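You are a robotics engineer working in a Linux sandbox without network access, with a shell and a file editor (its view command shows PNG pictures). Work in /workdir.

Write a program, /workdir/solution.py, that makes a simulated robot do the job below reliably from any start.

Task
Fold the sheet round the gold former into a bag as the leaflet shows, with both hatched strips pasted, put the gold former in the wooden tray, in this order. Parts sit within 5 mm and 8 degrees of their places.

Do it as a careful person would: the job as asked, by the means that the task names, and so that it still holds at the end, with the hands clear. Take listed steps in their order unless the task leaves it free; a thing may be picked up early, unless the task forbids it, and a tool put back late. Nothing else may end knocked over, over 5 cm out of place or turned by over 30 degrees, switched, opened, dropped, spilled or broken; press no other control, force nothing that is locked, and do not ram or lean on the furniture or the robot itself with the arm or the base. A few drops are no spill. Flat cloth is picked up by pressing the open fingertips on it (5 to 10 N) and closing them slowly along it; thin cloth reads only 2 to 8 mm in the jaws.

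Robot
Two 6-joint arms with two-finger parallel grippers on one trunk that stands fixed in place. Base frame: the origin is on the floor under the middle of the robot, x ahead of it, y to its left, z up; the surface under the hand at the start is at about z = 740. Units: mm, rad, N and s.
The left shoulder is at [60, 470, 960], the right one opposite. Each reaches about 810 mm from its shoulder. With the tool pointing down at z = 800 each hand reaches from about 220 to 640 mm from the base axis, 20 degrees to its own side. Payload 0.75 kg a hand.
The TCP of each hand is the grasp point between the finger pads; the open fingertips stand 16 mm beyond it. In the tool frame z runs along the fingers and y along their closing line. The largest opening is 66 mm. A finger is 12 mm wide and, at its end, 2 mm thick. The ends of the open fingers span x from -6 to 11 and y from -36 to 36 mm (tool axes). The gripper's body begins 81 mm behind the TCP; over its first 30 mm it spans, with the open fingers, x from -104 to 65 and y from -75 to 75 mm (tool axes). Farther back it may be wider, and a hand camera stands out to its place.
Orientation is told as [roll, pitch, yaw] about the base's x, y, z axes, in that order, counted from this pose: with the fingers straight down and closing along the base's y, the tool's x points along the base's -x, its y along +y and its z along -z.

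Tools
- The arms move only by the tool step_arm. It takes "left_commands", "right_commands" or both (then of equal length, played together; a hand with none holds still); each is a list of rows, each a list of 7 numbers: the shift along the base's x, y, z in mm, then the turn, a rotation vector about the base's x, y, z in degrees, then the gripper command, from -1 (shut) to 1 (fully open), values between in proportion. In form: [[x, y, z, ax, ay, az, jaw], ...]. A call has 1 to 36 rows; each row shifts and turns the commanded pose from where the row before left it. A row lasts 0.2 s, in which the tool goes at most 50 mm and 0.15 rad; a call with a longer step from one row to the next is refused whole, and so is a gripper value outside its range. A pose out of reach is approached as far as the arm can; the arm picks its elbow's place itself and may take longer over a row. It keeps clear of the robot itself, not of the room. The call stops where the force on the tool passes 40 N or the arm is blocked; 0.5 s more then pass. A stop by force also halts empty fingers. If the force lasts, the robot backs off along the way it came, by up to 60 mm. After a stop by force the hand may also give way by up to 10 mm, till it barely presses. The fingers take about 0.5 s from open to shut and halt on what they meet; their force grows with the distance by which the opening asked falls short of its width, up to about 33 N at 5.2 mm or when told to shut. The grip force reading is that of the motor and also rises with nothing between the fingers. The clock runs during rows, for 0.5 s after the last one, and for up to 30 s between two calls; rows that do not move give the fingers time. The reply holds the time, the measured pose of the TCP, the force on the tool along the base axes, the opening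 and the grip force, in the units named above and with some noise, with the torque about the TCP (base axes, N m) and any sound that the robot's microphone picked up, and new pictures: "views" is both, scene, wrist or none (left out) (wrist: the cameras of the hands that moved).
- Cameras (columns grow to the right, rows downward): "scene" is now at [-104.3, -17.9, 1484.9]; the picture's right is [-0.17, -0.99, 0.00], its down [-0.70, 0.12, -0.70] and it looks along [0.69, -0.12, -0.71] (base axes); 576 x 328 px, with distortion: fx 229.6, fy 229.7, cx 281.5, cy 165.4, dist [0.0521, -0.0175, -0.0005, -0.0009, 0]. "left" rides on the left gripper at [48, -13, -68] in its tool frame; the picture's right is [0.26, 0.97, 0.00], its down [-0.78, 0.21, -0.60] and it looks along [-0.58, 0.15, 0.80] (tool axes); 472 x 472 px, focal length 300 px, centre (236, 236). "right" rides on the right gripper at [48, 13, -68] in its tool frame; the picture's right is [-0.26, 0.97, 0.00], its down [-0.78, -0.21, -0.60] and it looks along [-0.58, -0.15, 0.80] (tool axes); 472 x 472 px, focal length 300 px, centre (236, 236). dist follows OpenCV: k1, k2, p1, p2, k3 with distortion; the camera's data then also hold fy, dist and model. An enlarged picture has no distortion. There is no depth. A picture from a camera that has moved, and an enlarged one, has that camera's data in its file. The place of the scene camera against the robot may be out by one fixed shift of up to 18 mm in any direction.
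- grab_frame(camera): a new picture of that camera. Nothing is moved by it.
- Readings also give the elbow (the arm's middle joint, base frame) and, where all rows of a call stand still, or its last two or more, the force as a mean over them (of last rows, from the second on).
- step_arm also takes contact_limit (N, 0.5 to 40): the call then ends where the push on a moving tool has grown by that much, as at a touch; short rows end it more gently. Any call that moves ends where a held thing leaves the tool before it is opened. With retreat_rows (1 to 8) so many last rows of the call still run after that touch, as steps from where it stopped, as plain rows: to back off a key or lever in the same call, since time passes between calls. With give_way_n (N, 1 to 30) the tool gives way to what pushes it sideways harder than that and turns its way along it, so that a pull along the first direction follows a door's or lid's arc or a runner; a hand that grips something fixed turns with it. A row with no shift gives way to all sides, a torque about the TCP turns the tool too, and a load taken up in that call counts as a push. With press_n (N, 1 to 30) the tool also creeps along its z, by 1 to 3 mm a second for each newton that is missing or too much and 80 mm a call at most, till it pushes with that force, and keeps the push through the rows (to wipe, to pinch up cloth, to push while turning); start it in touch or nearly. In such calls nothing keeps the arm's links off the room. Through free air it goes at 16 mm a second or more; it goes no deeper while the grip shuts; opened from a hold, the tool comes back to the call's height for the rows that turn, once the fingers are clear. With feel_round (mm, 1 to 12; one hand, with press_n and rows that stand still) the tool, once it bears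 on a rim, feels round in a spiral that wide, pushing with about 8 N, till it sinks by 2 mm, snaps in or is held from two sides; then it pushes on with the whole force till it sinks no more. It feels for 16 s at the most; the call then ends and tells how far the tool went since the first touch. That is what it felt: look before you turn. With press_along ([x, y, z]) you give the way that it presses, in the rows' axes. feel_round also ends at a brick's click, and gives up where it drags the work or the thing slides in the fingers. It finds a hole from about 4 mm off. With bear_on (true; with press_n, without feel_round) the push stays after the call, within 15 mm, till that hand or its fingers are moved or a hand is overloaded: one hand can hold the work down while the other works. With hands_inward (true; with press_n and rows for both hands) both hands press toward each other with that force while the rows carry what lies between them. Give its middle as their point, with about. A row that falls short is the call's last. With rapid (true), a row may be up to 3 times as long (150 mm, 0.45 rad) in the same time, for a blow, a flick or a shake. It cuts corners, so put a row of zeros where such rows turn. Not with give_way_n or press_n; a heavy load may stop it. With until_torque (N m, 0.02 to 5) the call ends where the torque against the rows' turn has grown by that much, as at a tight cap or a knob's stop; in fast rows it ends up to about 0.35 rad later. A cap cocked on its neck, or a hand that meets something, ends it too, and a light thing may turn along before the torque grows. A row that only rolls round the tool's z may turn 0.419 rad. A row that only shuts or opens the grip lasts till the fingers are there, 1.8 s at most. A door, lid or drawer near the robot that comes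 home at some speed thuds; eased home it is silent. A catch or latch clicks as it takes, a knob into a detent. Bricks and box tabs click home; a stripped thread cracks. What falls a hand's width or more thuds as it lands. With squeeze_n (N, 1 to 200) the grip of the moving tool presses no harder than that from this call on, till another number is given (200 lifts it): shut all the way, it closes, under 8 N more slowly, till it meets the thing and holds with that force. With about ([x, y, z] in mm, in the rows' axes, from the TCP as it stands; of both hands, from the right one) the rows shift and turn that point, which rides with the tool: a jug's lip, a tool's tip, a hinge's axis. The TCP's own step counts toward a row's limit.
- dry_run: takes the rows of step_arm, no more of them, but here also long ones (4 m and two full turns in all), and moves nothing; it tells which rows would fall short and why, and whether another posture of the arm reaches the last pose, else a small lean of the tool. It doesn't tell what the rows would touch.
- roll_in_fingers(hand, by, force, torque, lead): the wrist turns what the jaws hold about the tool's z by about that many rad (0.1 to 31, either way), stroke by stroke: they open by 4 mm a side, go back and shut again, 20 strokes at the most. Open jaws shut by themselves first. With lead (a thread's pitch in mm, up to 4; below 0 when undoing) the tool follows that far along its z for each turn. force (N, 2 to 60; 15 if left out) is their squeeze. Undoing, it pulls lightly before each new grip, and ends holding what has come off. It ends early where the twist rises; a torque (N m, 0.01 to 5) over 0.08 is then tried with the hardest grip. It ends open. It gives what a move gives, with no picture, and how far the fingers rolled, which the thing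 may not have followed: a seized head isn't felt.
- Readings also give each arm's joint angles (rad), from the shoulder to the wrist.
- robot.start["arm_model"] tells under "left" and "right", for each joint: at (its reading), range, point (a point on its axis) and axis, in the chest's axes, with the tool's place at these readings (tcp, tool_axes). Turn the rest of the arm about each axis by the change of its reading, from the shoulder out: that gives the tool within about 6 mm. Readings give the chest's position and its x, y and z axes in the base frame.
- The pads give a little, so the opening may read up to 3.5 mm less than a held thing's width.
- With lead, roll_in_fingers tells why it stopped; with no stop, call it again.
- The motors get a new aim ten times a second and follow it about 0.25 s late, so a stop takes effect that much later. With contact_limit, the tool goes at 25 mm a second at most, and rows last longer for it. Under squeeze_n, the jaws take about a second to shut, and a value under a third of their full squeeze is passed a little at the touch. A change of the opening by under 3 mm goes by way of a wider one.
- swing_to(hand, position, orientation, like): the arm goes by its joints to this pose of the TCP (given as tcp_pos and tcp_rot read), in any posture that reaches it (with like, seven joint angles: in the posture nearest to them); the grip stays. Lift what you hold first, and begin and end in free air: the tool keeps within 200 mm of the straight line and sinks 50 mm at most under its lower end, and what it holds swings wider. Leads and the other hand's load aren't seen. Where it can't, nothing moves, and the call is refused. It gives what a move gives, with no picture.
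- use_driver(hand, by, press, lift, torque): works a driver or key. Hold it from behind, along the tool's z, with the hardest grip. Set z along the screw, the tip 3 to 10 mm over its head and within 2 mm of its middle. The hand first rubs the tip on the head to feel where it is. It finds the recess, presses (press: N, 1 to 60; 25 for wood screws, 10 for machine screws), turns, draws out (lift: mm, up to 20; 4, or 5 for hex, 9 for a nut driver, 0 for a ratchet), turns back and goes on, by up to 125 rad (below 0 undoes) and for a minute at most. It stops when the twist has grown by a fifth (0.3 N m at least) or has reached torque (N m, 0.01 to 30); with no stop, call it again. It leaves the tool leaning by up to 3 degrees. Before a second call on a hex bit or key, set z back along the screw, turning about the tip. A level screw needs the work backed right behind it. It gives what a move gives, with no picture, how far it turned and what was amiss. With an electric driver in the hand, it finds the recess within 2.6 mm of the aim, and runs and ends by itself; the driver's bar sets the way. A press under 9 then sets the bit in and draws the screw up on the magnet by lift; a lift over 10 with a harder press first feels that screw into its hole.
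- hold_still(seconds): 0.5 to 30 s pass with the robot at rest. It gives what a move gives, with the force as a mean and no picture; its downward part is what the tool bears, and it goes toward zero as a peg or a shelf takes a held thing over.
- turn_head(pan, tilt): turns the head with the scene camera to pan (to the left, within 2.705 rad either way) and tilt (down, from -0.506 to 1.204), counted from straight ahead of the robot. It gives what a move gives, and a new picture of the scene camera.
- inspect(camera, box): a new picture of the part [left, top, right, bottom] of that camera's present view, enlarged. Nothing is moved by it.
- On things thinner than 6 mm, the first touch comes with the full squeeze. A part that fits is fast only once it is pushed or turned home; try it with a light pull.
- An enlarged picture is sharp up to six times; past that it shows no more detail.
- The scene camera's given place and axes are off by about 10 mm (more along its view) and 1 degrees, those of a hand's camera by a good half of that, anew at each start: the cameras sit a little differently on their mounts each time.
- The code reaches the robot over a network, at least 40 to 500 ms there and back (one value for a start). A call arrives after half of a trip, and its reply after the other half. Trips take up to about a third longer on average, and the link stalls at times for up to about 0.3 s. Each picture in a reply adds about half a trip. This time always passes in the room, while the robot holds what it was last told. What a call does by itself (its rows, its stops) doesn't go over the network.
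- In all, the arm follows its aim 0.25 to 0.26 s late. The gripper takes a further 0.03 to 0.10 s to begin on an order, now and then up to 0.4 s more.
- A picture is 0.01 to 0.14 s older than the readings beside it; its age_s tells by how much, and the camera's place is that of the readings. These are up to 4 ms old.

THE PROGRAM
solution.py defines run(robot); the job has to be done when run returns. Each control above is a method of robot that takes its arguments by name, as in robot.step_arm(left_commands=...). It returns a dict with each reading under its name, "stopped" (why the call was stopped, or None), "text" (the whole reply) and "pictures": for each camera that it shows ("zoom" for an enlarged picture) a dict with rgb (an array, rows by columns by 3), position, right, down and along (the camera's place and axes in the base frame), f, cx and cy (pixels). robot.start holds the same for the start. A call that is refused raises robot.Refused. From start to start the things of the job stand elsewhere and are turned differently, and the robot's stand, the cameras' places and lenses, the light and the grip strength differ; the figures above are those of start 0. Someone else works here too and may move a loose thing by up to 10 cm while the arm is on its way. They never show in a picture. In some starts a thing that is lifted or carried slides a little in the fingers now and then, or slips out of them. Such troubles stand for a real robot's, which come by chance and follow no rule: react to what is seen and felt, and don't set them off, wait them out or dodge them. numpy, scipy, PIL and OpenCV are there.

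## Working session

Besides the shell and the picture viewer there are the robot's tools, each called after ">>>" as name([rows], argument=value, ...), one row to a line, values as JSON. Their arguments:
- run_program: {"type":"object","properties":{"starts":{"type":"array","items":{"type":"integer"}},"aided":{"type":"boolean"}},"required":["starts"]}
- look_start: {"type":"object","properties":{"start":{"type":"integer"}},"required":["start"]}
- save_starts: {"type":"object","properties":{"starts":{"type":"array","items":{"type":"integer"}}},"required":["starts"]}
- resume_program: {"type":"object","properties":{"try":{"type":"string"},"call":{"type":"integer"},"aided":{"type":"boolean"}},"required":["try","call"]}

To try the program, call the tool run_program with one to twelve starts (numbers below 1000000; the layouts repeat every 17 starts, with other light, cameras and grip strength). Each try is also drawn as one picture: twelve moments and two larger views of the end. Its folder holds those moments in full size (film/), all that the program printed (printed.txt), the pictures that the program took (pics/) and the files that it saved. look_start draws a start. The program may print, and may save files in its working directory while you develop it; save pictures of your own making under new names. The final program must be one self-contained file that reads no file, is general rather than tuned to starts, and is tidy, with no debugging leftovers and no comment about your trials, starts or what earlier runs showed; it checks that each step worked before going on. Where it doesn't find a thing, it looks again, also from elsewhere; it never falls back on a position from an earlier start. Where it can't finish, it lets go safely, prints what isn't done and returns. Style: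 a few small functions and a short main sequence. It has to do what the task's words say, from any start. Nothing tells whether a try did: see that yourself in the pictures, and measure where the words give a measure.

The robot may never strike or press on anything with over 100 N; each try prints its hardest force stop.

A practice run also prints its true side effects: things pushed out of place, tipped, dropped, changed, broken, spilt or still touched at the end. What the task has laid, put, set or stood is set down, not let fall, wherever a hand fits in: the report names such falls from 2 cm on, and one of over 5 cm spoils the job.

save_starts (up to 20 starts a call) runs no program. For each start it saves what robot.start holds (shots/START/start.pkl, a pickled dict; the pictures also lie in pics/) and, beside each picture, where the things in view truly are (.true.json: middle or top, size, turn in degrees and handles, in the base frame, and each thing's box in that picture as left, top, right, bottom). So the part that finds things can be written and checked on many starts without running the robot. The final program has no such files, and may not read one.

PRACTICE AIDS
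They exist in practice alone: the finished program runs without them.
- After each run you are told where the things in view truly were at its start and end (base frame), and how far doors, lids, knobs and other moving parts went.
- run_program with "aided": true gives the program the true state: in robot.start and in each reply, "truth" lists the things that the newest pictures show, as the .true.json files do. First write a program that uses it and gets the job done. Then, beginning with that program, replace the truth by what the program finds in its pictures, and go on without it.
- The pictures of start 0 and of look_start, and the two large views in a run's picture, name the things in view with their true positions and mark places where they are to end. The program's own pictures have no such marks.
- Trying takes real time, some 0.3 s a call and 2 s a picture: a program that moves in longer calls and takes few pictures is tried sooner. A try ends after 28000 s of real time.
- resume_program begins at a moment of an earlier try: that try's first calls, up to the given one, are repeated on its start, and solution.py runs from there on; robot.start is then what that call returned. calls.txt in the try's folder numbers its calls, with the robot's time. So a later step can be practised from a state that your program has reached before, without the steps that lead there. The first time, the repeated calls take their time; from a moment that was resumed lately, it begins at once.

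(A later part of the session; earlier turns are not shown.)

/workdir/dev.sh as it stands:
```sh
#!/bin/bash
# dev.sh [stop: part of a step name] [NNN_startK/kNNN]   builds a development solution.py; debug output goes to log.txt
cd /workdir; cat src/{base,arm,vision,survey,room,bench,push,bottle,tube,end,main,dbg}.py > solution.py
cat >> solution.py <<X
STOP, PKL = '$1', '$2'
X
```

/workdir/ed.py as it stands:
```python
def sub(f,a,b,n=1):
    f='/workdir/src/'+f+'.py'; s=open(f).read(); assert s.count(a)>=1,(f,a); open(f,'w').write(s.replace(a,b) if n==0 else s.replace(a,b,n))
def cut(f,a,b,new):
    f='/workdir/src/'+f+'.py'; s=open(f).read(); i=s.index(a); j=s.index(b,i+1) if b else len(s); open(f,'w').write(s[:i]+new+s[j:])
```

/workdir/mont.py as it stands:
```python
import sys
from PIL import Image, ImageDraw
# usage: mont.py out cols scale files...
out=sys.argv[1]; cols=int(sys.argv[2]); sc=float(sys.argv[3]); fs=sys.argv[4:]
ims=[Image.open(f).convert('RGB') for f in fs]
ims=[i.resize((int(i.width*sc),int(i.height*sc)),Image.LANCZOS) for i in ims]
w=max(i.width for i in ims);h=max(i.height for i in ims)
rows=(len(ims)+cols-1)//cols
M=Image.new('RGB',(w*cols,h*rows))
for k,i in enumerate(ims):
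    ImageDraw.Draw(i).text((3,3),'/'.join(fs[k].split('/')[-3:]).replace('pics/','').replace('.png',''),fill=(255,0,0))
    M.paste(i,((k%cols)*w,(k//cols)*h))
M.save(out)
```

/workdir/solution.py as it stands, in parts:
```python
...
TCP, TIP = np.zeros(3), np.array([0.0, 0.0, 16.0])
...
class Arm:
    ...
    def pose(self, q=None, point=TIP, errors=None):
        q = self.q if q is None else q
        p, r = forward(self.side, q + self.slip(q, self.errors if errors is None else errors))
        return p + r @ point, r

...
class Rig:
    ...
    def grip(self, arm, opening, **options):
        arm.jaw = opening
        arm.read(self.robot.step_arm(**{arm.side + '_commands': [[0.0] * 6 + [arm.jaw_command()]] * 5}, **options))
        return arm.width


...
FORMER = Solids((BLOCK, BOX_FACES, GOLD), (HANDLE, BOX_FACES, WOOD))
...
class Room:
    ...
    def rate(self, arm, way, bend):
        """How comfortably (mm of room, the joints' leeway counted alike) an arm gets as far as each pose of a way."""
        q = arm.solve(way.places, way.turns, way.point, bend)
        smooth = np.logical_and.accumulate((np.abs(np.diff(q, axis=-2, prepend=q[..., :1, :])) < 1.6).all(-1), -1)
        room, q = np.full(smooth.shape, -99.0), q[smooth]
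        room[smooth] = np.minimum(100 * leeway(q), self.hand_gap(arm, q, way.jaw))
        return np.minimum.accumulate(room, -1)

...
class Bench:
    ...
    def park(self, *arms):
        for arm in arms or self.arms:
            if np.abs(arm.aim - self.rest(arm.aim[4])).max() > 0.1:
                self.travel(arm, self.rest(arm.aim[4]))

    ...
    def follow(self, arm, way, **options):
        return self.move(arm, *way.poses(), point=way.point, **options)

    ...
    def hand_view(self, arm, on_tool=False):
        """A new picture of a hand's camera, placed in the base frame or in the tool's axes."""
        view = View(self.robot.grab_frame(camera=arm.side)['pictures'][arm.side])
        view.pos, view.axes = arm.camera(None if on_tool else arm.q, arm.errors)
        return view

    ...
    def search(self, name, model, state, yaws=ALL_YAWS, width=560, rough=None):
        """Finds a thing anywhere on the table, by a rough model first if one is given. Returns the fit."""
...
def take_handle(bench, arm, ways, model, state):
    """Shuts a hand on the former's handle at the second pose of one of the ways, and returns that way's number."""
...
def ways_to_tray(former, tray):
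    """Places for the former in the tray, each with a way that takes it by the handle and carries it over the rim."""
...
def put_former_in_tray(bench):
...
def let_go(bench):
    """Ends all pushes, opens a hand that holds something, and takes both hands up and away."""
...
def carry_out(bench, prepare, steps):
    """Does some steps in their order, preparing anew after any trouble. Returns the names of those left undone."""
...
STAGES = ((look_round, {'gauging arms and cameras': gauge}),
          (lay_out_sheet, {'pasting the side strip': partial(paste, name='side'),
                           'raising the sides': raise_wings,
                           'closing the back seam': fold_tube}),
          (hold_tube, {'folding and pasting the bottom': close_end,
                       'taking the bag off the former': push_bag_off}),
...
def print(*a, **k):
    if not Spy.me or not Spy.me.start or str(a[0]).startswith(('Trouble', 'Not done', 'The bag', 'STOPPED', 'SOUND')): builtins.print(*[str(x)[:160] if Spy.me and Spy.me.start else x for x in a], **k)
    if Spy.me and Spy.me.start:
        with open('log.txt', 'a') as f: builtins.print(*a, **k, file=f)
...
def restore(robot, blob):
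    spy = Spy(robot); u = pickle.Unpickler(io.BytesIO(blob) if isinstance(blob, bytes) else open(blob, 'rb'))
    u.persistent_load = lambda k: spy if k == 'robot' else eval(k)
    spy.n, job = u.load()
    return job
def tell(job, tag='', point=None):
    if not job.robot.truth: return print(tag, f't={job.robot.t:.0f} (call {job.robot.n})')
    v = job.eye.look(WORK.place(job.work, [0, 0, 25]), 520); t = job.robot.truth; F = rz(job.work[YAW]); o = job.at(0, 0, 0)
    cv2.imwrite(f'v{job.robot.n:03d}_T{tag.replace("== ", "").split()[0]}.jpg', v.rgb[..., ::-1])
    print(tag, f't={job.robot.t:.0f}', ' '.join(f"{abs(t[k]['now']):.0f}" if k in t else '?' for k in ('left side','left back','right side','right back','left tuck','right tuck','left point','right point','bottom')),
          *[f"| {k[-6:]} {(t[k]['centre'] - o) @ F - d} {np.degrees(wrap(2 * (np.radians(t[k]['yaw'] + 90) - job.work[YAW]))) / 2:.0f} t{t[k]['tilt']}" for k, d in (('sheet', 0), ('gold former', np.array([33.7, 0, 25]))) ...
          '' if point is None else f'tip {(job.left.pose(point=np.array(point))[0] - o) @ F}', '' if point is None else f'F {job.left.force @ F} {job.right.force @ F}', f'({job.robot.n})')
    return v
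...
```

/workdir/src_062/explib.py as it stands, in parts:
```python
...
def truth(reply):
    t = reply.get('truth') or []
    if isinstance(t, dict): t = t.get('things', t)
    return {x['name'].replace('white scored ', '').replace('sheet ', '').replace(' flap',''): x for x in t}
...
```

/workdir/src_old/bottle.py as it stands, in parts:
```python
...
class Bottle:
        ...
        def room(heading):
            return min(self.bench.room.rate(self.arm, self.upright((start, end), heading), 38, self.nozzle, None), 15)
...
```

```bash
cd /workdir && cat runs/067_start26/log.txt | cut -c1-200; echo; tail -22 runs/065_start26/log.txt | cut -c1-200; cat exp/e32.py
```

```text
== find_tray t=722 91 90 ? 90 ? ? ? ? 90 | sheet [-183.8   -6.     0. ] 2 t0 | former [-0.6  0.  -1. ] 0 t0   (296)
   search former 0.92 [378.7   0.8 -70. ] fit 0.92 94 [380.3   3.7 -72.7]
   confirm 0.92 93 [ 0.2  0.2 -0.3]
   lift change 0.07 0.1
over t=749 91 90 91 90 ? ? ? ? 90 | sheet [-183.8   -6.     0. ] 2 t0 | former [230.6  12.3  31. ] 67 t3   (309)
   confirm 0.88 69 [ 1.9 -0.4 -0.2]
   tray bare 0.00039313327217926875
   confirm 0.59 51 [ 4.4 -2.1  0.1]
== putting the former in the tray t=760 91 90 91 90 ? ? ? ? 90 | sheet [-183.8   -6.     0. ] 2 t0 | former [229.9  13.5   4. ] 67 t0   (315)
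The bag is done

    steps[left[0]](bench)
    ~~~~~~~~~~~~~~^^^^^^^
  File "solution.py", line 1716, in put_former_in_tray
    bench.confirm_tray()
    ~~~~~~~~~~~~~~~~~~^^
  File "solution.py", line 1058, in confirm_tray
    view = self.confirm(TRAY, self.room.tray, within=12)
  File "solution.py", line 1053, in confirm
    raise Trouble('a thing is not where it was expected')
<run_path>.Trouble: a thing is not where it was expected

TROUBLE t=758 91 90 91 90 89 89 90 90 90 | sheet [-183.8   -6.     0. ] 2 t0 | former [ 2.1  2.3 11. ] 1 t12   (310)
   search tray 0.94 [ 457.  -382.5    5. ] fit 1.01 75 [ 457.4 -381.     3.3]
== find_tray t=770 91 90 91 90 89 89 90 90 90 | sheet [-183.8   -6.     0. ] 2 t0 | former [ 1.5  3.6 -1. ] 0 t0   (317)
   search former 0.92 [383.5   1.1 -75. ] fit 0.89 91 [384.3   3.5 -72.7]
   confirm 0.92 95 [-0.1  0.1  0.1]
over t=801 91 90 91 90 89 89 90 90 90 | sheet [-183.8   -6.     0. ] 2 t0 | former [357.8 -40.4  30. ] 76 t1   (330)
   confirm 0.51 25 [ 1.3 -0.1 -0.2]
   tray bare 0.0
   confirm 0.57 45 [ 2.9 -3.8  0.2]
== putting the former in the tray t=811 91 90 91 90 89 89 90 90 90 | sheet [-183.8   -6.     0. ] 2 t0 | former [359.1 -39.7   4. ] 76 t0   (336)
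The bag is done
def run(robot):
    b = bench = restore(robot, '/workdir/runs/065_start26/k295.pkl')
    former = bench.search('former', FORMER, bench.work[:3]).state
    goals, ways = zip(*ways_to_tray(former, bench.room.tray))
    arm = max(bench.arms[::-1], key=lambda a: min(bench.choose(a, ways)[0], 12))
    k = take_handle(bench, arm, ways, FORMER, former)
    way = ways[k]; print('way', k, arm.side)
    def look(i):
        v = bench.hand_view(arm); cv2.imwrite(f'w{i:02d}.png', np.hstack([v.rgb, masks(v)])[..., ::-1]); t = b.robot.truth['gold former']
        print(i, b.robot.t, arm.width, arm.force, t['centre'], t['tilt'], arm.pose(point=TCP)[0], v.gold.mean())
    def masks(v):
        o=v.rgb.copy(); o[v.gold]=255,255,0; o[v.wood]=255,0,0; o[v.dark]=0,0,120; return o
    look(1)
    for i in range(2, 11):
        bench.follow(arm, way[i:i + 1], step=11, within=2 if i == 2 else None); look(i)
```

```bash
cd /workdir && cat > exp/e33.py <<'X'
def run(robot):
    b = bench = restore(robot, '/workdir/runs/065_start26/k295.pkl')
    try:
        put_former_in_tray(bench)
    except Trouble as t:
        print('Trouble', t); tell(b, 'TROUBLE'); let_go(b); tell(b, 'letgo')
        print('Not done' if carry_out(b, *STAGES[3]) else 'The bag is done')
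X
./dev.sh; cat exp/e33.py >> solution.py
```

```text
(no output)
```

>>> resume_program(try="065_start26", call=295, aided=true)

```text
start 26: the program ran to its end; ended at 758 s after 17 calls; force stops 0; side effects: none; picture: runs/068_start26/film.png
truly, at the start (base frame, mm): white scored sheet middle [359.0, 3.0, 740.0], turned 106.0 degrees; gold former middle [327.0, -6.0, 765.0], turned 106.0 degrees; tray top [470.0, -242.0, 745.0], turned -96.0 degrees; wooden tray middle [470.0, -242.0, 750.0], turned -96.0 degrees; white scored sheet left back flap middle [392.0, -120.0, 760.0], turned to 6.4 degrees (shut 90.0, open 0.0); white scored sheet left point flap middle [485.0, -93.0, 759.0], turned to -0.0 degrees (shut 90.0, open 0.0); white scored sheet left side flap middle [378.0, -69.0, 745.0], turned to 11.4 degrees (shut 90.0, open 0.0); white scored sheet left tuck flap middle [468.0, -44.0, 745.0], turned to -0.0 degrees (shut 90.0, open 0.0); white scored sheet right back flap middle [323.0, 127.0, 760.0], turned to 6.4 degrees (shut 90.0, open 0.0); white scored sheet right side flap middle [337.0, 75.0, 746.0], turned to 11.4 degrees (shut 90.0, open 0.0); white scored sheet right point flap middle [417.0, 152.0, 759.0], turned to -0.0 degrees (shut 90.0, open 0.0); white scored sheet right tuck flap middle [427.0, 100.0, 746.0], turned to -0.0 degrees (shut 90.0, open 0.0); white scored sheet bottom flap middle [458.0, 31.0, 748.0], turned to 19.9 degrees (shut 90.0, open 0.0); paste bottle middle [380.0, 330.0, 821.0], turned -90.0 degrees; finished printed bag middle [760.0, -280.0, 820.0], turned -98.0 degrees; finished printed bag middle [730.0, -430.0, 820.0], turned -107.0 degrees
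truly, at the end (base frame, mm): gold former middle [470.0, -244.0, 769.0], turned 84.0 degrees; paste bottle middle [381.0, 331.0, 821.0], turned -90.0 degrees; white scored sheet left back flap middle [342.0, 184.0, 790.0], turned to 90.1 degrees (shut 90.0, open 0.0); wooden tray middle [470.0, -242.0, 750.0], turned -96.0 degrees; white scored sheet right back flap middle [307.0, 172.0, 791.0], turned to 89.9 degrees (shut 90.0, open 0.0); finished printed bag middle [730.0, -430.0, 820.0], turned -107.0 degrees
truly, parts that move: white scored sheet left back flap turns from 90 (shut) to 0 (open) degrees: 6.4 at the start, 6.4 to 90.1 on the way, 90.1 at the end; white scored sheet left point flap turns from 90 (shut) to 0 (open) degrees: -0 at the start, -0 to -0 on the way, -0 at the end; white scored sheet left side flap turns from 90 (shut) to 0 (open) degrees: 11.4 at the start, 11.4 to 90.6 on the way, 90.6 at the end; white scored sheet left tuck flap turns from 90 (shut) to 0 (open) degrees: -0 at the start, -0 to -0 on the way, -0 at the end; white scored sheet right back flap turns from 90 (shut) to 0 (open) degrees: 6.4 at the start, 6.4 to 89.9 on the way, 89.9 at the end; white scored sheet right side flap turns from 90 (shut) to 0 (open) degrees: 11.4 at the start, 11.4 to 91 on the way, 91 at the end; white scored sheet right point flap turns from 90 (shut) to 0 (open) degrees: -0 at the start, -0 to -0 on the way, -0 at the end; white scored sheet right tuck flap turns from 90 (shut) to 0 (open) degrees: -0 at the start, -0 to -0 on the way, -0 at the end
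```

```bash
cd /workdir && cat runs/068_start26/log.txt | cut -c1-200; echo; cat runs/066_start26/log.txt | cut -c1-200; ls runs/066_start26 | head -30; diff src_062/end.py src/end.py | tail -40
```

```text
   search former 0.92 [379.3   1.6 -75. ] fit 0.96 98 [380.3   3.7 -72.9]
   confirm 0.95 96 [ 0.1  0.1 -0. ]
   lift change 0.06 0.1
over t=747 91 90 91 90 ? ? ? ? 90 | sheet [-183.8   -6.     0. ] 2 t0 | former [229.9  13.5  28. ] 67 t5   (307)
   confirm 0.86 66 [ 1.8 -0.3 -0.2]
   tray bare 0.0004979688114270738
   confirm 0.61 53 [ 3.7 -2.2  0. ]

   search former 0.92 [379.3   0.4 -70. ] fit 0.88 90 [380.4   3.6 -72.7]
   confirm 0.88 89 [ 0.1  0.2 -0.2]
way 3 right
1 737.6 27.6 [6.7 6.2 0.3] [392.0, -27.0, 764.0] 0 [ 417.  -111.9  766.3] 0.09927553145647802
2 741.8 27.6 [ 2.4  2.8 -2.2] [391.0, -30.0, 767.0] 1 [ 416.3 -113.6  796.7] 0.10313128411376041
3 744.2 27.6 [ 2.4  2.3 -3.3] [400.0, -55.0, 767.0] 1 [ 422.5 -138.8  796.7] 0.10122809537489227
4 746.7 27.6 [-1.9 -1.1 -3.5] [410.0, -83.0, 768.0] 2 [ 425.5 -169.   798.4] 0.09897030307382935
5 749.1 27.6 [-2.7 -0.8 -3.9] [420.0, -110.0, 768.0] 2 [ 422.3 -197.   798.4] 0.09785262855501292
6 751.5 27.6 [-1.  -0.5 -3.9] [429.0, -138.0, 768.0] 2 [ 412.6 -223.6  797.9] 0.09850797184717035
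7 754.1 27.6 [ 0.   0.9 -2.1] [439.0, -163.0, 768.0] 2 [ 400.1 -240.3  798.3] 0.09766859379488653
8 756.8 27.6 [ 0.8  1.1 -2.8] [447.0, -190.0, 768.0] 2 [ 385.2 -250.4  798.4] 0.0993563272048262
9 759.6 27.6 [ 0.5  1.  -2.3] [457.0, -216.0, 768.0] 2 [ 376.1 -247.4  798.1] 0.10178468830795748
10 762.6 27.6 [-5.1 -2.  -2.4] [468.0, -242.0, 768.0] 2 [ 381.2 -234.3  798. ] 0.10253878195920713
calls.txt
film
film.png
log.txt
pics
printed.txt
solution.py
v297_former.jpg
v297_former.npz
w01.png
w02.png
w03.png
w04.png
w05.png
w06.png
w07.png
w08.png
w09.png
w10.png
161d160
<             force = np.clip(-brace.arm.force @ u, 13, 17)
164c163
<     back = left.pose(point=way.point)[0] + 8 * u
---
>     back = left.pose(point=way.point)[0] + 5 * u
172c171
<     for _ in range(4):
---
>     for _ in range(6):
177,180c176,179
<         if mouth > 55:
<             mouth = drive_mouth(bench, min(mouth + 5, 88), 52, -30)
<         if mouth <= 55:
<             drive_mouth(bench, mouth + 8, -86, 0)
---
>         if mouth > 58:
>             mouth = drive_mouth(bench, min(mouth + 5, 88), 58, -25)
>         if mouth <= 58:
>             drive_mouth(bench, mouth + 8, -86, 1.5)
200c199
<             way.places[2:, 2] += np.r_[[32] * 9, 4]
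---
>             way.places[2:, 2] += np.r_[[38] * 9, 4]
203a203,213
> def lift_former(bench, arm, way):
>     """The hand's camera must show the former alike before and after the lift, else it has slid in the fingers."""
>     before = bench.hand_view(arm).gold
>     bench.follow(arm, way, within=2)
>     after = bench.hand_view(arm).gold
>     print('   lift change', round((before ^ after).sum() / (before | after).sum(), 2), round(before.mean(), 2))  # DBG
>     if (before ^ after).sum() > 0.22 * (before | after).sum():
>         bench.lift(arm, 0, 0, -19)
>         raise Trouble('the former has slid in the fingers')
> 
> 
210c220
<     bench.follow(arm, way[2:3], within=2)
---
>     lift_former(bench, arm, way[2:3])
```

```bash
cd /workdir && python - <<'X'
from ed import *
sub('end', "    way = ways[k]\n    lift_former", "    way = ways[k]\n    print('   grip', k, arm.side)  # DBG\n    lift_former")
X
./dev.sh; cat exp/e33.py >> solution.py; sed -i 's/np.r_\[\[38\] \* 9, 4\]/np.r_[[32] * 9, 4]/' solution.py; grep -n '\* 9, 4' solution.py; tail -8 runs/066_start26/calls.txt | cut -c1-200;  sed -n 294,304p runs/066_start26/calls.txt | cut -c1-200; sed -n 294,304p runs/068_start26/calls.txt | cut -c1-200
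```

```text
1712:            way.places[2:, 2] += np.r_[[32] * 9, 4]
316 754.1 s step_arm
317 754.4 s grab_frame
318 756.8 s step_arm
319 757.0 s grab_frame
320 759.6 s step_arm
321 759.8 s grab_frame
322 762.6 s step_arm
323 762.9 s grab_frame
294 720.2 s inspect
295 721.6 s hold_still
296 721.8 s inspect
297 722.4 s inspect
298 729.1 s step_arm
299 729.4 s inspect
300 732.4 s step_arm
301 734.0 s step_arm
302 735.6 s step_arm
303 737.6 s step_arm
304 737.8 s grab_frame
294 720.2 s inspect
295 721.6 s hold_still
296 721.8 s inspect
297 722.4 s inspect
298 729.0 s step_arm
299 729.2 s inspect
300 732.1 s step_arm
301 734.1 s step_arm
302 734.4 s grab_frame
303 737.0 s step_arm
304 738.5 s step_arm
```

>>> resume_program(try="065_start26", call=295, aided=true)

```text
start 26: the program ran to its end; ended at 763 s after 20 calls; force stops 0; side effects: none; picture: runs/069_start26/film.png
truly, at the start (base frame, mm): white scored sheet middle [359.0, 3.0, 740.0], turned 106.0 degrees; gold former middle [327.0, -6.0, 765.0], turned 106.0 degrees; tray top [470.0, -242.0, 745.0], turned -96.0 degrees; wooden tray middle [470.0, -242.0, 750.0], turned -96.0 degrees; white scored sheet left back flap middle [392.0, -120.0, 760.0], turned to 6.4 degrees (shut 90.0, open 0.0); white scored sheet left point flap middle [485.0, -93.0, 759.0], turned to -0.0 degrees (shut 90.0, open 0.0); white scored sheet left side flap middle [378.0, -69.0, 745.0], turned to 11.4 degrees (shut 90.0, open 0.0); white scored sheet left tuck flap middle [468.0, -44.0, 745.0], turned to -0.0 degrees (shut 90.0, open 0.0); white scored sheet right back flap middle [323.0, 127.0, 760.0], turned to 6.4 degrees (shut 90.0, open 0.0); white scored sheet right side flap middle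 [337.0, 75.0, 746.0], turned to 11.4 degrees (shut 90.0, open 0.0); white scored sheet right point flap middle [417.0, 152.0, 759.0], turned to -0.0 degrees (shut 90.0, open 0.0); white scored sheet right tuck flap middle [427.0, 100.0, 746.0], turned to -0.0 degrees (shut 90.0, open 0.0); white scored sheet bottom flap middle [458.0, 31.0, 748.0], turned to 19.9 degrees (shut 90.0, open 0.0); paste bottle middle [380.0, 330.0, 821.0], turned -90.0 degrees; finished printed bag middle [760.0, -280.0, 820.0], turned -98.0 degrees; finished printed bag middle [730.0, -430.0, 820.0], turned -107.0 degrees
truly, at the end (base frame, mm): gold former middle [470.0, -243.0, 769.0], turned 84.0 degrees; paste bottle middle [381.0, 331.0, 821.0], turned -90.0 degrees; white scored sheet left back flap middle [342.0, 184.0, 790.0], turned to 90.1 degrees (shut 90.0, open 0.0); wooden tray middle [470.0, -242.0, 750.0], turned -96.0 degrees; white scored sheet right back flap middle [307.0, 172.0, 791.0], turned to 89.9 degrees (shut 90.0, open 0.0); finished printed bag middle [730.0, -430.0, 820.0], turned -107.0 degrees
truly, parts that move: white scored sheet left back flap turns from 90 (shut) to 0 (open) degrees: 6.4 at the start, 6.4 to 90.1 on the way, 90.1 at the end; white scored sheet left point flap turns from 90 (shut) to 0 (open) degrees: -0 at the start, -0 to -0 on the way, -0 at the end; white scored sheet left side flap turns from 90 (shut) to 0 (open) degrees: 11.4 at the start, 11.4 to 90.6 on the way, 90.6 at the end; white scored sheet left tuck flap turns from 90 (shut) to 0 (open) degrees: -0 at the start, -0 to -0 on the way, -0 at the end; white scored sheet right back flap turns from 90 (shut) to 0 (open) degrees: 6.4 at the start, 6.4 to 89.9 on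 the way, 89.9 at the end; white scored sheet right side flap turns from 90 (shut) to 0 (open) degrees: 11.4 at the start, 11.4 to 91 on the way, 91 at the end; white scored sheet right point flap turns from 90 (shut) to 0 (open) degrees: -0 at the start, -0 to -0 on the way, -0 at the end; white scored sheet right tuck flap turns from 90 (shut) to 0 (open) degrees: -0 at the start, -0 to -0 on the way, -0 at the end
```

```bash
cd /workdir && cat runs/069_start26/log.txt | cut -c1-200; python mont.py /tmp/m.png 2 0.6 runs/066_start26/w01.png runs/066_start26/w02.png
```

```text
   search former 0.92 [379.3   1.6 -75. ] fit 0.96 98 [380.3   3.7 -72.9]
   confirm 0.95 96 [ 0.   0.1 -0. ]
   grip 3 right
   lift change 0.04 0.1
over t=751 91 90 91 90 ? ? ? ? 90 | sheet [-183.8   -6.     0. ] 2 t0 | former [229.   10.7  21. ] 67 t6   (310)
   confirm 0.87 68 [ 1.8 -0.4 -0.2]
   tray bare 0.00020967107849561
   confirm 0.59 51 [ 3.7 -1.   0.1]
```

View /tmp/m.png

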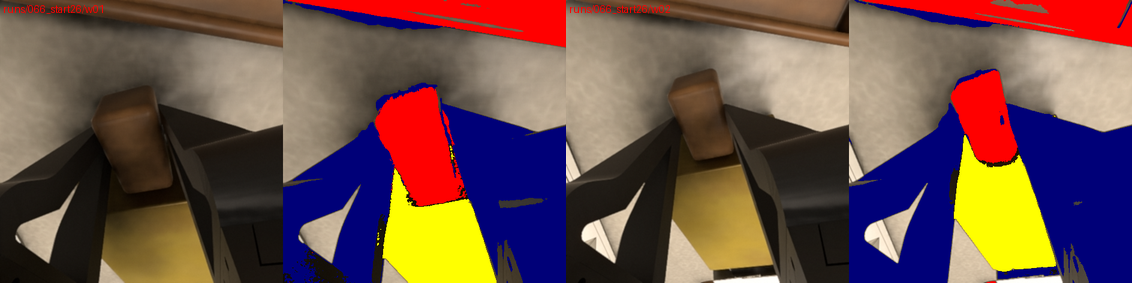

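```bash
cd /workdir && grep -H '^over' runs/0[56]*/log.txt | sed 's/t=.*| former//' | cut -c1-120; cat src/room.py
```

```text
runs/058_start13/log.txt:over  [206.   16.8  31. ] 76 t0   (313)
runs/058_start4/log.txt:over  [187.1  25.7  32. ] -88 t0   (306)
runs/061_start21/log.txt:over  [188.8  78.   29. ] 89 t1   (306)
runs/061_start28/log.txt:over  [160.6  89.   19. ] -58 t8   (318)
runs/061_start33/log.txt:over  [ 216.2 -122.5   24. ] -80 t1   (322)
runs/062_start18/log.txt:over  [186.6  74.6  30. ] -69 t0   (316)
runs/062_start20/log.txt:over  [197.9  32.7  29. ] -84 t1   (295)
runs/062_start22/log.txt:over  [275.  -88.4  26. ] -73 t0   (309)
runs/062_start23/log.txt:over  [231.9 -74.2  42. ] -89 t1   (457)
runs/062_start34/log.txt:over  [272.7  46.4  28. ] 71 t1   (277)
runs/064_start24/log.txt:over  [257.8 173.9  34. ] 87 t0   (360)
runs/065_start25/log.txt:over  [196.8 102.3  31. ] -74 t0   (300)
runs/065_start26/log.txt:over  [224.9  10.8   5. ] 68 t3   (306)
runs/065_start26/log.txt:over  [357.8 -40.4  30. ] 76 t1   (330)
runs/065_start27/log.txt:over  [214.9  64.9  27. ] -87 t2   (315)
runs/065_start29/log.txt:over  [209.9 176.   31. ] 87 t0   (305)
runs/065_start31/log.txt:over  [214.3  92.4  31. ] -64 t0   (297)
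runs/065_start32/log.txt:over  [260.5 -20.5  32. ] 78 t0   (325)
runs/067_start26/log.txt:over  [230.6  12.3  31. ] 67 t3   (309)
runs/068_start26/log.txt:over  [229.9  13.5  28. ] 67 t5   (307)
runs/069_start26/log.txt:over  [229.   10.7  21. ] 67 t6   (310)


# ---------------------------------------------------------------- keeping clear

OPEN = 66.0
HAND_BODY = np.vstack([box((-18, 25), np.linspace(-76, 76, 7), (-73, -100)),
                       box((45, 65), (-25, 0, 25), (-66, -111)),
                       box((-115, -85, -55), (-25, 0, 25), (-93, -140)),
                       box((-30, 30), (0,), (-130, -165, -200, -230)),
                       box((-15, 15), (-28, 28), (-130, -165, -200, -230))])
FINGER_BODY = np.vstack([box((-4, 10), (1,), (16,)), box((-12, 17), (3, 13), (-10,)), box((-26, 31), (6, 27), (-45,))])
DECK_FRONT, DECK_TOP = 180.0, 842.0
HOLDER_INSET = 220.0  # how far the holder stands behind the table's front edge


def hand_points(jaw):
    finger = FINGER_BODY + [0, jaw / 2, 0]
    return np.vstack([finger, finger * [1, -1, 1], HAND_BODY])


def carried(pose, points):
    """Points that ride with a pose, or with each of an array of poses."""
    return pose[0][..., None, :] + points @ np.swapaxes(pose[1], -1, -2)


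def frame(station):
    """The pose of a thing that lies on the table at x, y and yaw."""
    return station[..., :3] * [1, 1, 0] + TABLE * Z, rz(station[..., YAW])


def outside(*gaps):
    """Distance from a body, given how far each point lies beyond each of its bounds."""
    gaps = np.array(gaps)
    return np.sqrt((np.maximum(gaps, 0) ** 2).sum(0)) + np.minimum(gaps.max(0), 0)


class Way:
    """The poses that one point of a hand runs through in the base frame, with the jaws at some opening."""

    def __init__(self, places, turns, jaw, point):
        self.places, self.turns, self.jaw, self.point = places, turns, jaw, point

    def __getitem__(self, part):
        return Way(self.places[part], self.turns[part], self.jaw, self.point)

    def poses(self):
        return zip(self.places, self.turns)


class Stroke:
    """A way in the axes of the work. Heading, tilt and roll hold for all of its places, or are given for each."""

    def __init__(self, places, heading, tilt, roll=0, jaw=OPEN, point=TIP):
        self.places, self.jaw, self.point = np.array(places, float), jaw, np.array(point, float)
        self.turns = np.broadcast_to(hand(heading, tilt, roll), (len(self.places), 3, 3))

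    def at(self, station):
        base = frame(station)
        return Way(carried(base, self.places), base[1][..., None, :, :] @ self.turns, self.jaw, self.point)

    def riding(self, stations):
        """The way at the first of a row of stations, whose end then goes along with the work to the others."""
        way = self.at(stations)
        return Way(np.concatenate([way.places[..., 0, :-1, :], way.places[..., -1, :]], -2),
                   np.concatenate([way.turns[..., 0, :-1, :, :], way.turns[..., -1, :, :]], -3), self.jaw, self.point)


class Room:
    """What stands round the work: holder with bottle, tray, the leaflet and other things at the back."""

    def __init__(self):
        self.holder = self.tray = np.array([-500.0, 0, 0])  # out of the way until they have been seen
        self.back = 540.0

    def gaps(self, points, floor=5):
        """Distance of each point from the nearest of these things, with the tray filled up to floor."""
        x, y, z = np.moveaxis(points - TABLE * Z, -1, 0)
        across = np.hypot(x - self.holder[0], y - self.holder[1])
        local = np.abs((points[..., :2] - self.tray[:2]) @ rz(self.tray[2])[:2, :2])
        rim = outside(local[..., 0] - 142, local[..., 1] - 72)
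        return np.min([outside(across - 40, z - 7), outside(across - 29, z - 74), outside(across - 22, z - 144),
                       outside(np.abs(rim) - 3, z - 20), outside(rim, z - floor),
                       outside(self.back + 0.3 * z - x, -60 - y, z - 280), outside(self.back + 130 - x, z - 180),
                       outside(x - DECK_FRONT, z + TABLE - DECK_TOP)], axis=0)

    def hand_gap(self, arm, q, jaw):
        """Distance of a hand from these things and from the robot's deck, and of its body from the table."""
        shape = hand_points(jaw)
        points, read = carried(arm.pose(q, TCP), shape), carried(forward(arm.side, q), shape)
        deck = outside(read[..., 0] - DECK_FRONT, read[..., 2] - DECK_TOP)
        table = np.where(shape[:, 2] < -50, points[..., 2] - TABLE, np.inf)
        return np.min([self.gaps(points), deck, table], axis=(0, -1))

    def rate(self, arm, way, bend):
        """How comfortably (mm of room, the joints' leeway counted alike) an arm gets as far as each pose of a way."""
        q = arm.solve(way.places, way.turns, way.point, bend)
        smooth = np.logical_and.accumulate((np.abs(np.diff(q, axis=-2, prepend=q[..., :1, :])) < 1.6).all(-1), -1)
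        room, q = np.full(smooth.shape, -99.0), q[smooth]
        room[smooth] = np.minimum(100 * leeway(q), self.hand_gap(arm, q, way.jaw))
        return np.minimum.accumulate(room, -1)

    def best(self, arm, strokes, stations):
        """The room that an arm has for the best of several strokes, at each of an array of stations of the work."""
        return np.max([self.rate(arm, s.at(stations), bend)[..., -1] for s in strokes for bend in (1, -1)], 0)

    def inset(self, point, stations):
        """How far a point of the work lies behind the table's front edge."""
        return carried(frame(stations), np.array([point]))[..., 0, X] - self.holder[X] + HOLDER_INSET

    def clearance(self, shape, stations):
        gaps = self.gaps(carried(frame(stations), shape), floor=20)
        return np.minimum(gaps.min(-1), self.inset((15, 0, 0), stations) - 35)


def raised(arm, q, height):
    """The posture q with its wrist lifted to a height, and drawn in where it would be out of reach."""
    wrist = links(arm.side, q)[1] - SHOULDER[arm.side]
    wrist[2] = max(wrist[2], height - SHOULDER[arm.side][2])
    far = np.linalg.norm(wrist[:2])
    wrist[:2] *= np.clip(far, 240, np.sqrt(560 ** 2 - wrist[2] ** 2)) / far
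    return np.r_[inverse(arm.side, SHOULDER[arm.side] + wrist - HAND * Z, DOWN)[:3], q[3:]]
```

```bash
cd /workdir && cat > exp/e34.py <<'X'
def run(robot):
    b = bench = restore(robot, '/workdir/runs/065_start26/k295.pkl')
    former = bench.search('former', FORMER, bench.work[:3]).state
    goals, ways = zip(*ways_to_tray(former, bench.room.tray))
    arm = bench.right
    print([round(float(max(bench.room.rate(arm, w, be)[-1] for be in (1, -1)))) for w in ways])
    for kk in (3, 0, 6, 9):
        try:
            take_handle(bench, arm, [ways[kk][:3]], FORMER, former)
        except Trouble as t:
            print(kk, t); let_go(b); continue
        way = ways[kk]; print('way', kk, arm.side); g0 = bench.hand_view(arm).gold
        def look(i):
            v = bench.hand_view(arm); t = b.robot.truth['gold former']
            print(i, b.robot.t, arm.width, b.robot.last.get('right_finger_force'), arm.force, t['centre'], t['tilt'], arm.pose(point=TCP)[0], round((g0 ^ v.gold).sum() / (g0 | v.gold).sum(), 2))
        look(0)
        bench.follow(arm, way[2:3]); look(1)
        for i in range(5):
            b.robot.hold_still(seconds=2); look(i + 2)
        bench.follow(arm, way[1:2], free=False); bench.grip(arm, 50); bench.park(arm)
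        former = bench.search('former', FORMER, bench.work[:3]).state
        goals, ways = zip(*ways_to_tray(former, bench.room.tray))
X
./dev.sh; cat exp/e34.py >> solution.py
```

```text
(no output)
```

>>> resume_program(try="065_start26", call=295, aided=true)

```text
start 26: the program ran to its end; ended at 899 s after 98 calls; force stops 0; side effects: none; picture: runs/070_start26/film.png
truly, at the start (base frame, mm): white scored sheet middle [359.0, 3.0, 740.0], turned 106.0 degrees; gold former middle [327.0, -6.0, 765.0], turned 106.0 degrees; tray top [470.0, -242.0, 745.0], turned -96.0 degrees; wooden tray middle [470.0, -242.0, 750.0], turned -96.0 degrees; white scored sheet left back flap middle [392.0, -120.0, 760.0], turned to 6.4 degrees (shut 90.0, open 0.0); white scored sheet left point flap middle [485.0, -93.0, 759.0], turned to -0.0 degrees (shut 90.0, open 0.0); white scored sheet left side flap middle [378.0, -69.0, 745.0], turned to 11.4 degrees (shut 90.0, open 0.0); white scored sheet left tuck flap middle [468.0, -44.0, 745.0], turned to -0.0 degrees (shut 90.0, open 0.0); white scored sheet right back flap middle [323.0, 127.0, 760.0], turned to 6.4 degrees (shut 90.0, open 0.0); white scored sheet right side flap middle [337.0, 75.0, 746.0], turned to 11.4 degrees (shut 90.0, open 0.0); white scored sheet right point flap middle [417.0, 152.0, 759.0], turned to -0.0 degrees (shut 90.0, open 0.0); white scored sheet right tuck flap middle [427.0, 100.0, 746.0], turned to -0.0 degrees (shut 90.0, open 0.0); white scored sheet bottom flap middle [458.0, 31.0, 748.0], turned to 19.9 degrees (shut 90.0, open 0.0); paste bottle middle [380.0, 330.0, 821.0], turned -90.0 degrees; finished printed bag middle [760.0, -280.0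, 820.0], turned -98.0 degrees; finished printed bag middle [730.0, -430.0, 820.0], turned -107.0 degrees
truly, at the end (base frame, mm): white scored sheet middle [324.0, 179.0, 740.0], turned -161.0 degrees; gold former middle [390.0, -28.0, 764.0], turned -162.0 degrees; tray top [470.0, -242.0, 745.0], turned -96.0 degrees; paste bottle middle [381.0, 331.0, 821.0], turned -90.0 degrees; white scored sheet bottom flap middle [297.0, 256.0, 763.0], turned to 90.5 degrees (shut 90.0, open 0.0); white scored sheet left back flap middle [342.0, 184.0, 790.0], turned to 90.1 degrees (shut 90.0, open 0.0); white scored sheet left side flap middle [372.0, 194.0, 766.0], turned to 90.6 degrees (shut 90.0, open 0.0); wooden tray middle [470.0, -242.0, 750.0], turned -96.0 degrees; white scored sheet right back flap middle [307.0, 172.0, 791.0], turned to 89.9 degrees (shut 90.0, open 0.0); finished printed bag middle [730.0, -430.0, 820.0], turned -107.0 degrees
truly, parts that move: white scored sheet left back flap turns from 90 (shut) to 0 (open) degrees: 6.4 at the start, 6.4 to 90.1 on the way, 90.1 at the end; white scored sheet left point flap turns from 90 (shut) to 0 (open) degrees: -0 at the start, -0 to 89.5 on the way, 89.5 at the end; white scored sheet left side flap turns from 90 (shut) to 0 (open) degrees: 11.4 at the start, 11.4 to 90.6 on the way, 90.6 at the end; white scored sheet left tuck flap turns from 90 (shut) to 0 (open) degrees: -0 at the start, -0 to 89 on the way, 89 at the end; white scored sheet right back flap turns from 90 (shut) to 0 (open) degrees: 6.4 at the start, 6.4 to 89.9 on the way, 89.9 at the end; white scored sheet right side flap turns from 90 (shut) to 0 (open) degrees: 11.4 at the start, 11.4 to 91 on the way, 91 at the end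; white scored sheet right point flap turns from 90 (shut) to 0 (open) degrees: -0 at the start, -0 to 89.5 on the way, 89.5 at the end; white scored sheet right tuck flap turns from 90 (shut) to 0 (open) degrees: -0 at the start, -0 to 89 on the way, 89 at the end
```

```bash
cd /workdir && cat runs/070_start26/log.txt | cut -c1-300
```

```text
   search former 0.92 [379.3   1.6 -75. ] fit 0.96 98 [380.3   3.7 -72.9]
[8, -99, -99, 9, -99, -99, 7, -99, -99, -99, -99, -99, -99, 8, -26, 8, 9, -3, -3, -99, -99, 7, -99, -99, -99, -99, 8, -99, -99, 9, -99, -99, 7, -99, -99, -99, -99, -99, -99, 8, -26, 8, 9, -3, -3, -99, -99, 7, -99, -99, -99, -99, 8, -99, -99, 9, -99, -99, 7, -99, -99, 0, -99, -99, -99, 8, -26, 8, 9, 
   confirm 0.94 95 [ 0.1  0.1 -0. ]
way 3 right
0 735.8 27.6 None [-0.1  0.5 -0.6] [392.0, -27.0, 764.0] 0 [ 416.9 -112.1  766.6] 0.02
1 739.0 27.6 None [ 2.2  1.4 -3.9] [390.0, -29.0, 797.0] 1 [ 415.6 -113.8  799.8] 0.05
2 742.2 27.6 None [ 2.2  1.4 -3.9] [390.0, -29.0, 797.0] 1 [ 415.6 -113.8  799.8] 0.04
3 745.4 27.6 None [ 2.2  1.4 -3.9] [391.0, -29.0, 797.0] 1 [ 415.6 -113.8  799.8] 0.05
4 748.6 27.6 None [ 2.2  1.4 -3.9] [391.0, -29.0, 798.0] 1 [ 415.6 -113.8  799.8] 0.05
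5 751.8 27.6 None [ 2.2  1.4 -3.9] [391.0, -29.0, 798.0] 1 [ 415.6 -113.8  799.8] 0.04
6 755.0 27.6 None [ 2.2  1.4 -3.9] [391.0, -29.0, 798.0] 1 [ 415.6 -113.8  799.8] 0.04
   search former 0.92 [377.8   0.5 -70. ] fit 0.96 98 [379.6   3.4 -72.5]
   confirm 0.94 95 [ 0.1  0.2 -0.2]
way 0 right
0 781.6 27.6 None [ 2.   1.1 -0.4] [391.0, -28.0, 764.0] 0 [ 416.  -114.   765.9] 0.02
1 784.9 27.6 None [ 7.3  6.  -3.2] [391.0, -26.0, 792.0] 4 [ 416.7 -113.   801. ] 0.32
2 788.1 27.6 None [ 7.3  6.  -3.2] [391.0, -27.0, 792.0] 5 [ 416.7 -113.   801. ] 0.33
3 791.3 27.6 None [ 7.3  6.  -3.2] [391.0, -27.0, 792.0] 5 [ 416.7 -113.   801. ] 0.33
4 794.4 27.6 None [ 7.3  6.  -3.2] [391.0, -27.0, 792.0] 5 [ 416.7 -113.   801. ] 0.34
5 797.6 27.6 None [ 7.3  6.  -3.2] [391.0, -27.0, 792.0] 5 [ 416.7 -113.   801. ] 0.34
6 800.8 27.6 None [ 7.3  6.  -3.2] [391.0, -27.0, 792.0] 5 [ 416.7 -113.   801. ] 0.34
   search former 0.92 [377.9   1.7 -70. ] fit 0.93 95 [379.4   4.8 -72. ]
   confirm 0.94 95 [ 0.1  0.1 -0.1]
way 6 right
0 825.4 27.6 None [ 1.4  1.9 -0.2] [391.0, -26.0, 764.0] 0 [ 417.4 -109.8  766.4] 0.02
1 828.6 27.6 None [ 5.8  4.7 -1.9] [390.0, -27.0, 800.0] 0 [ 416.8 -110.8  802.6] 0.11
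2 831.8 27.6 None [ 5.8  4.7 -1.9] [390.0, -27.0, 800.0] 0 [ 416.8 -110.8  802.6] 0.11
3 835.0 27.6 None [ 5.8  4.7 -1.9] [390.0, -27.0, 800.0] 0 [ 416.8 -110.8  802.6] 0.11
4 838.2 27.6 None [ 5.8  4.7 -1.9] [390.0, -28.0, 800.0] 0 [ 416.8 -110.8  802.6] 0.12
5 841.4 27.6 None [ 5.8  4.7 -1.9] [390.0, -28.0, 800.0] 1 [ 416.8 -110.8  802.6] 0.12
6 844.5 27.6 None [ 5.8  4.7 -1.9] [390.0, -28.0, 800.0] 1 [ 416.8 -110.8  802.6] 0.12
   search former 0.92 [377.4   0.6 -70. ] fit 0.94 96 [378.8   3.7 -71.6]
   confirm 0.95 97 [ 0.1  0.1 -0.1]
way 9 right
0 867.7 27.6 None [2.2 1.2 0.8] [391.0, -27.0, 764.0] 0 [ 417.8 -111.7  765.1] 0.02
1 871.0 27.6 None [ 2.5  1.8 -2.5] [392.0, -29.0, 801.0] 1 [ 418.  -113.5  802.7] 0.11
2 874.2 27.6 None [ 2.5  1.8 -2.5] [392.0, -29.0, 801.0] 1 [ 418.  -113.5  802.7] 0.12
3 877.4 27.6 None [ 2.5  1.8 -2.5] [392.0, -29.0, 801.0] 1 [ 418.  -113.5  802.7] 0.13
4 880.6 27.6 None [ 2.5  1.8 -2.5] [392.0, -29.0, 801.0] 1 [ 418.  -113.5  802.7] 0.13
5 883.7 27.6 None [ 2.5  1.8 -2.5] [392.0, -29.0, 801.0] 1 [ 418.  -113.5  802.7] 0.13
6 887.0 27.6 None [ 2.5  1.8 -2.5] [392.0, -28.0, 801.0] 1 [ 418.  -113.5  802.7] 0.13
   search former 0.92 [376.1   0.1 -70. ] fit 0.94 96 [377.5   3.1 -71.7]
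```

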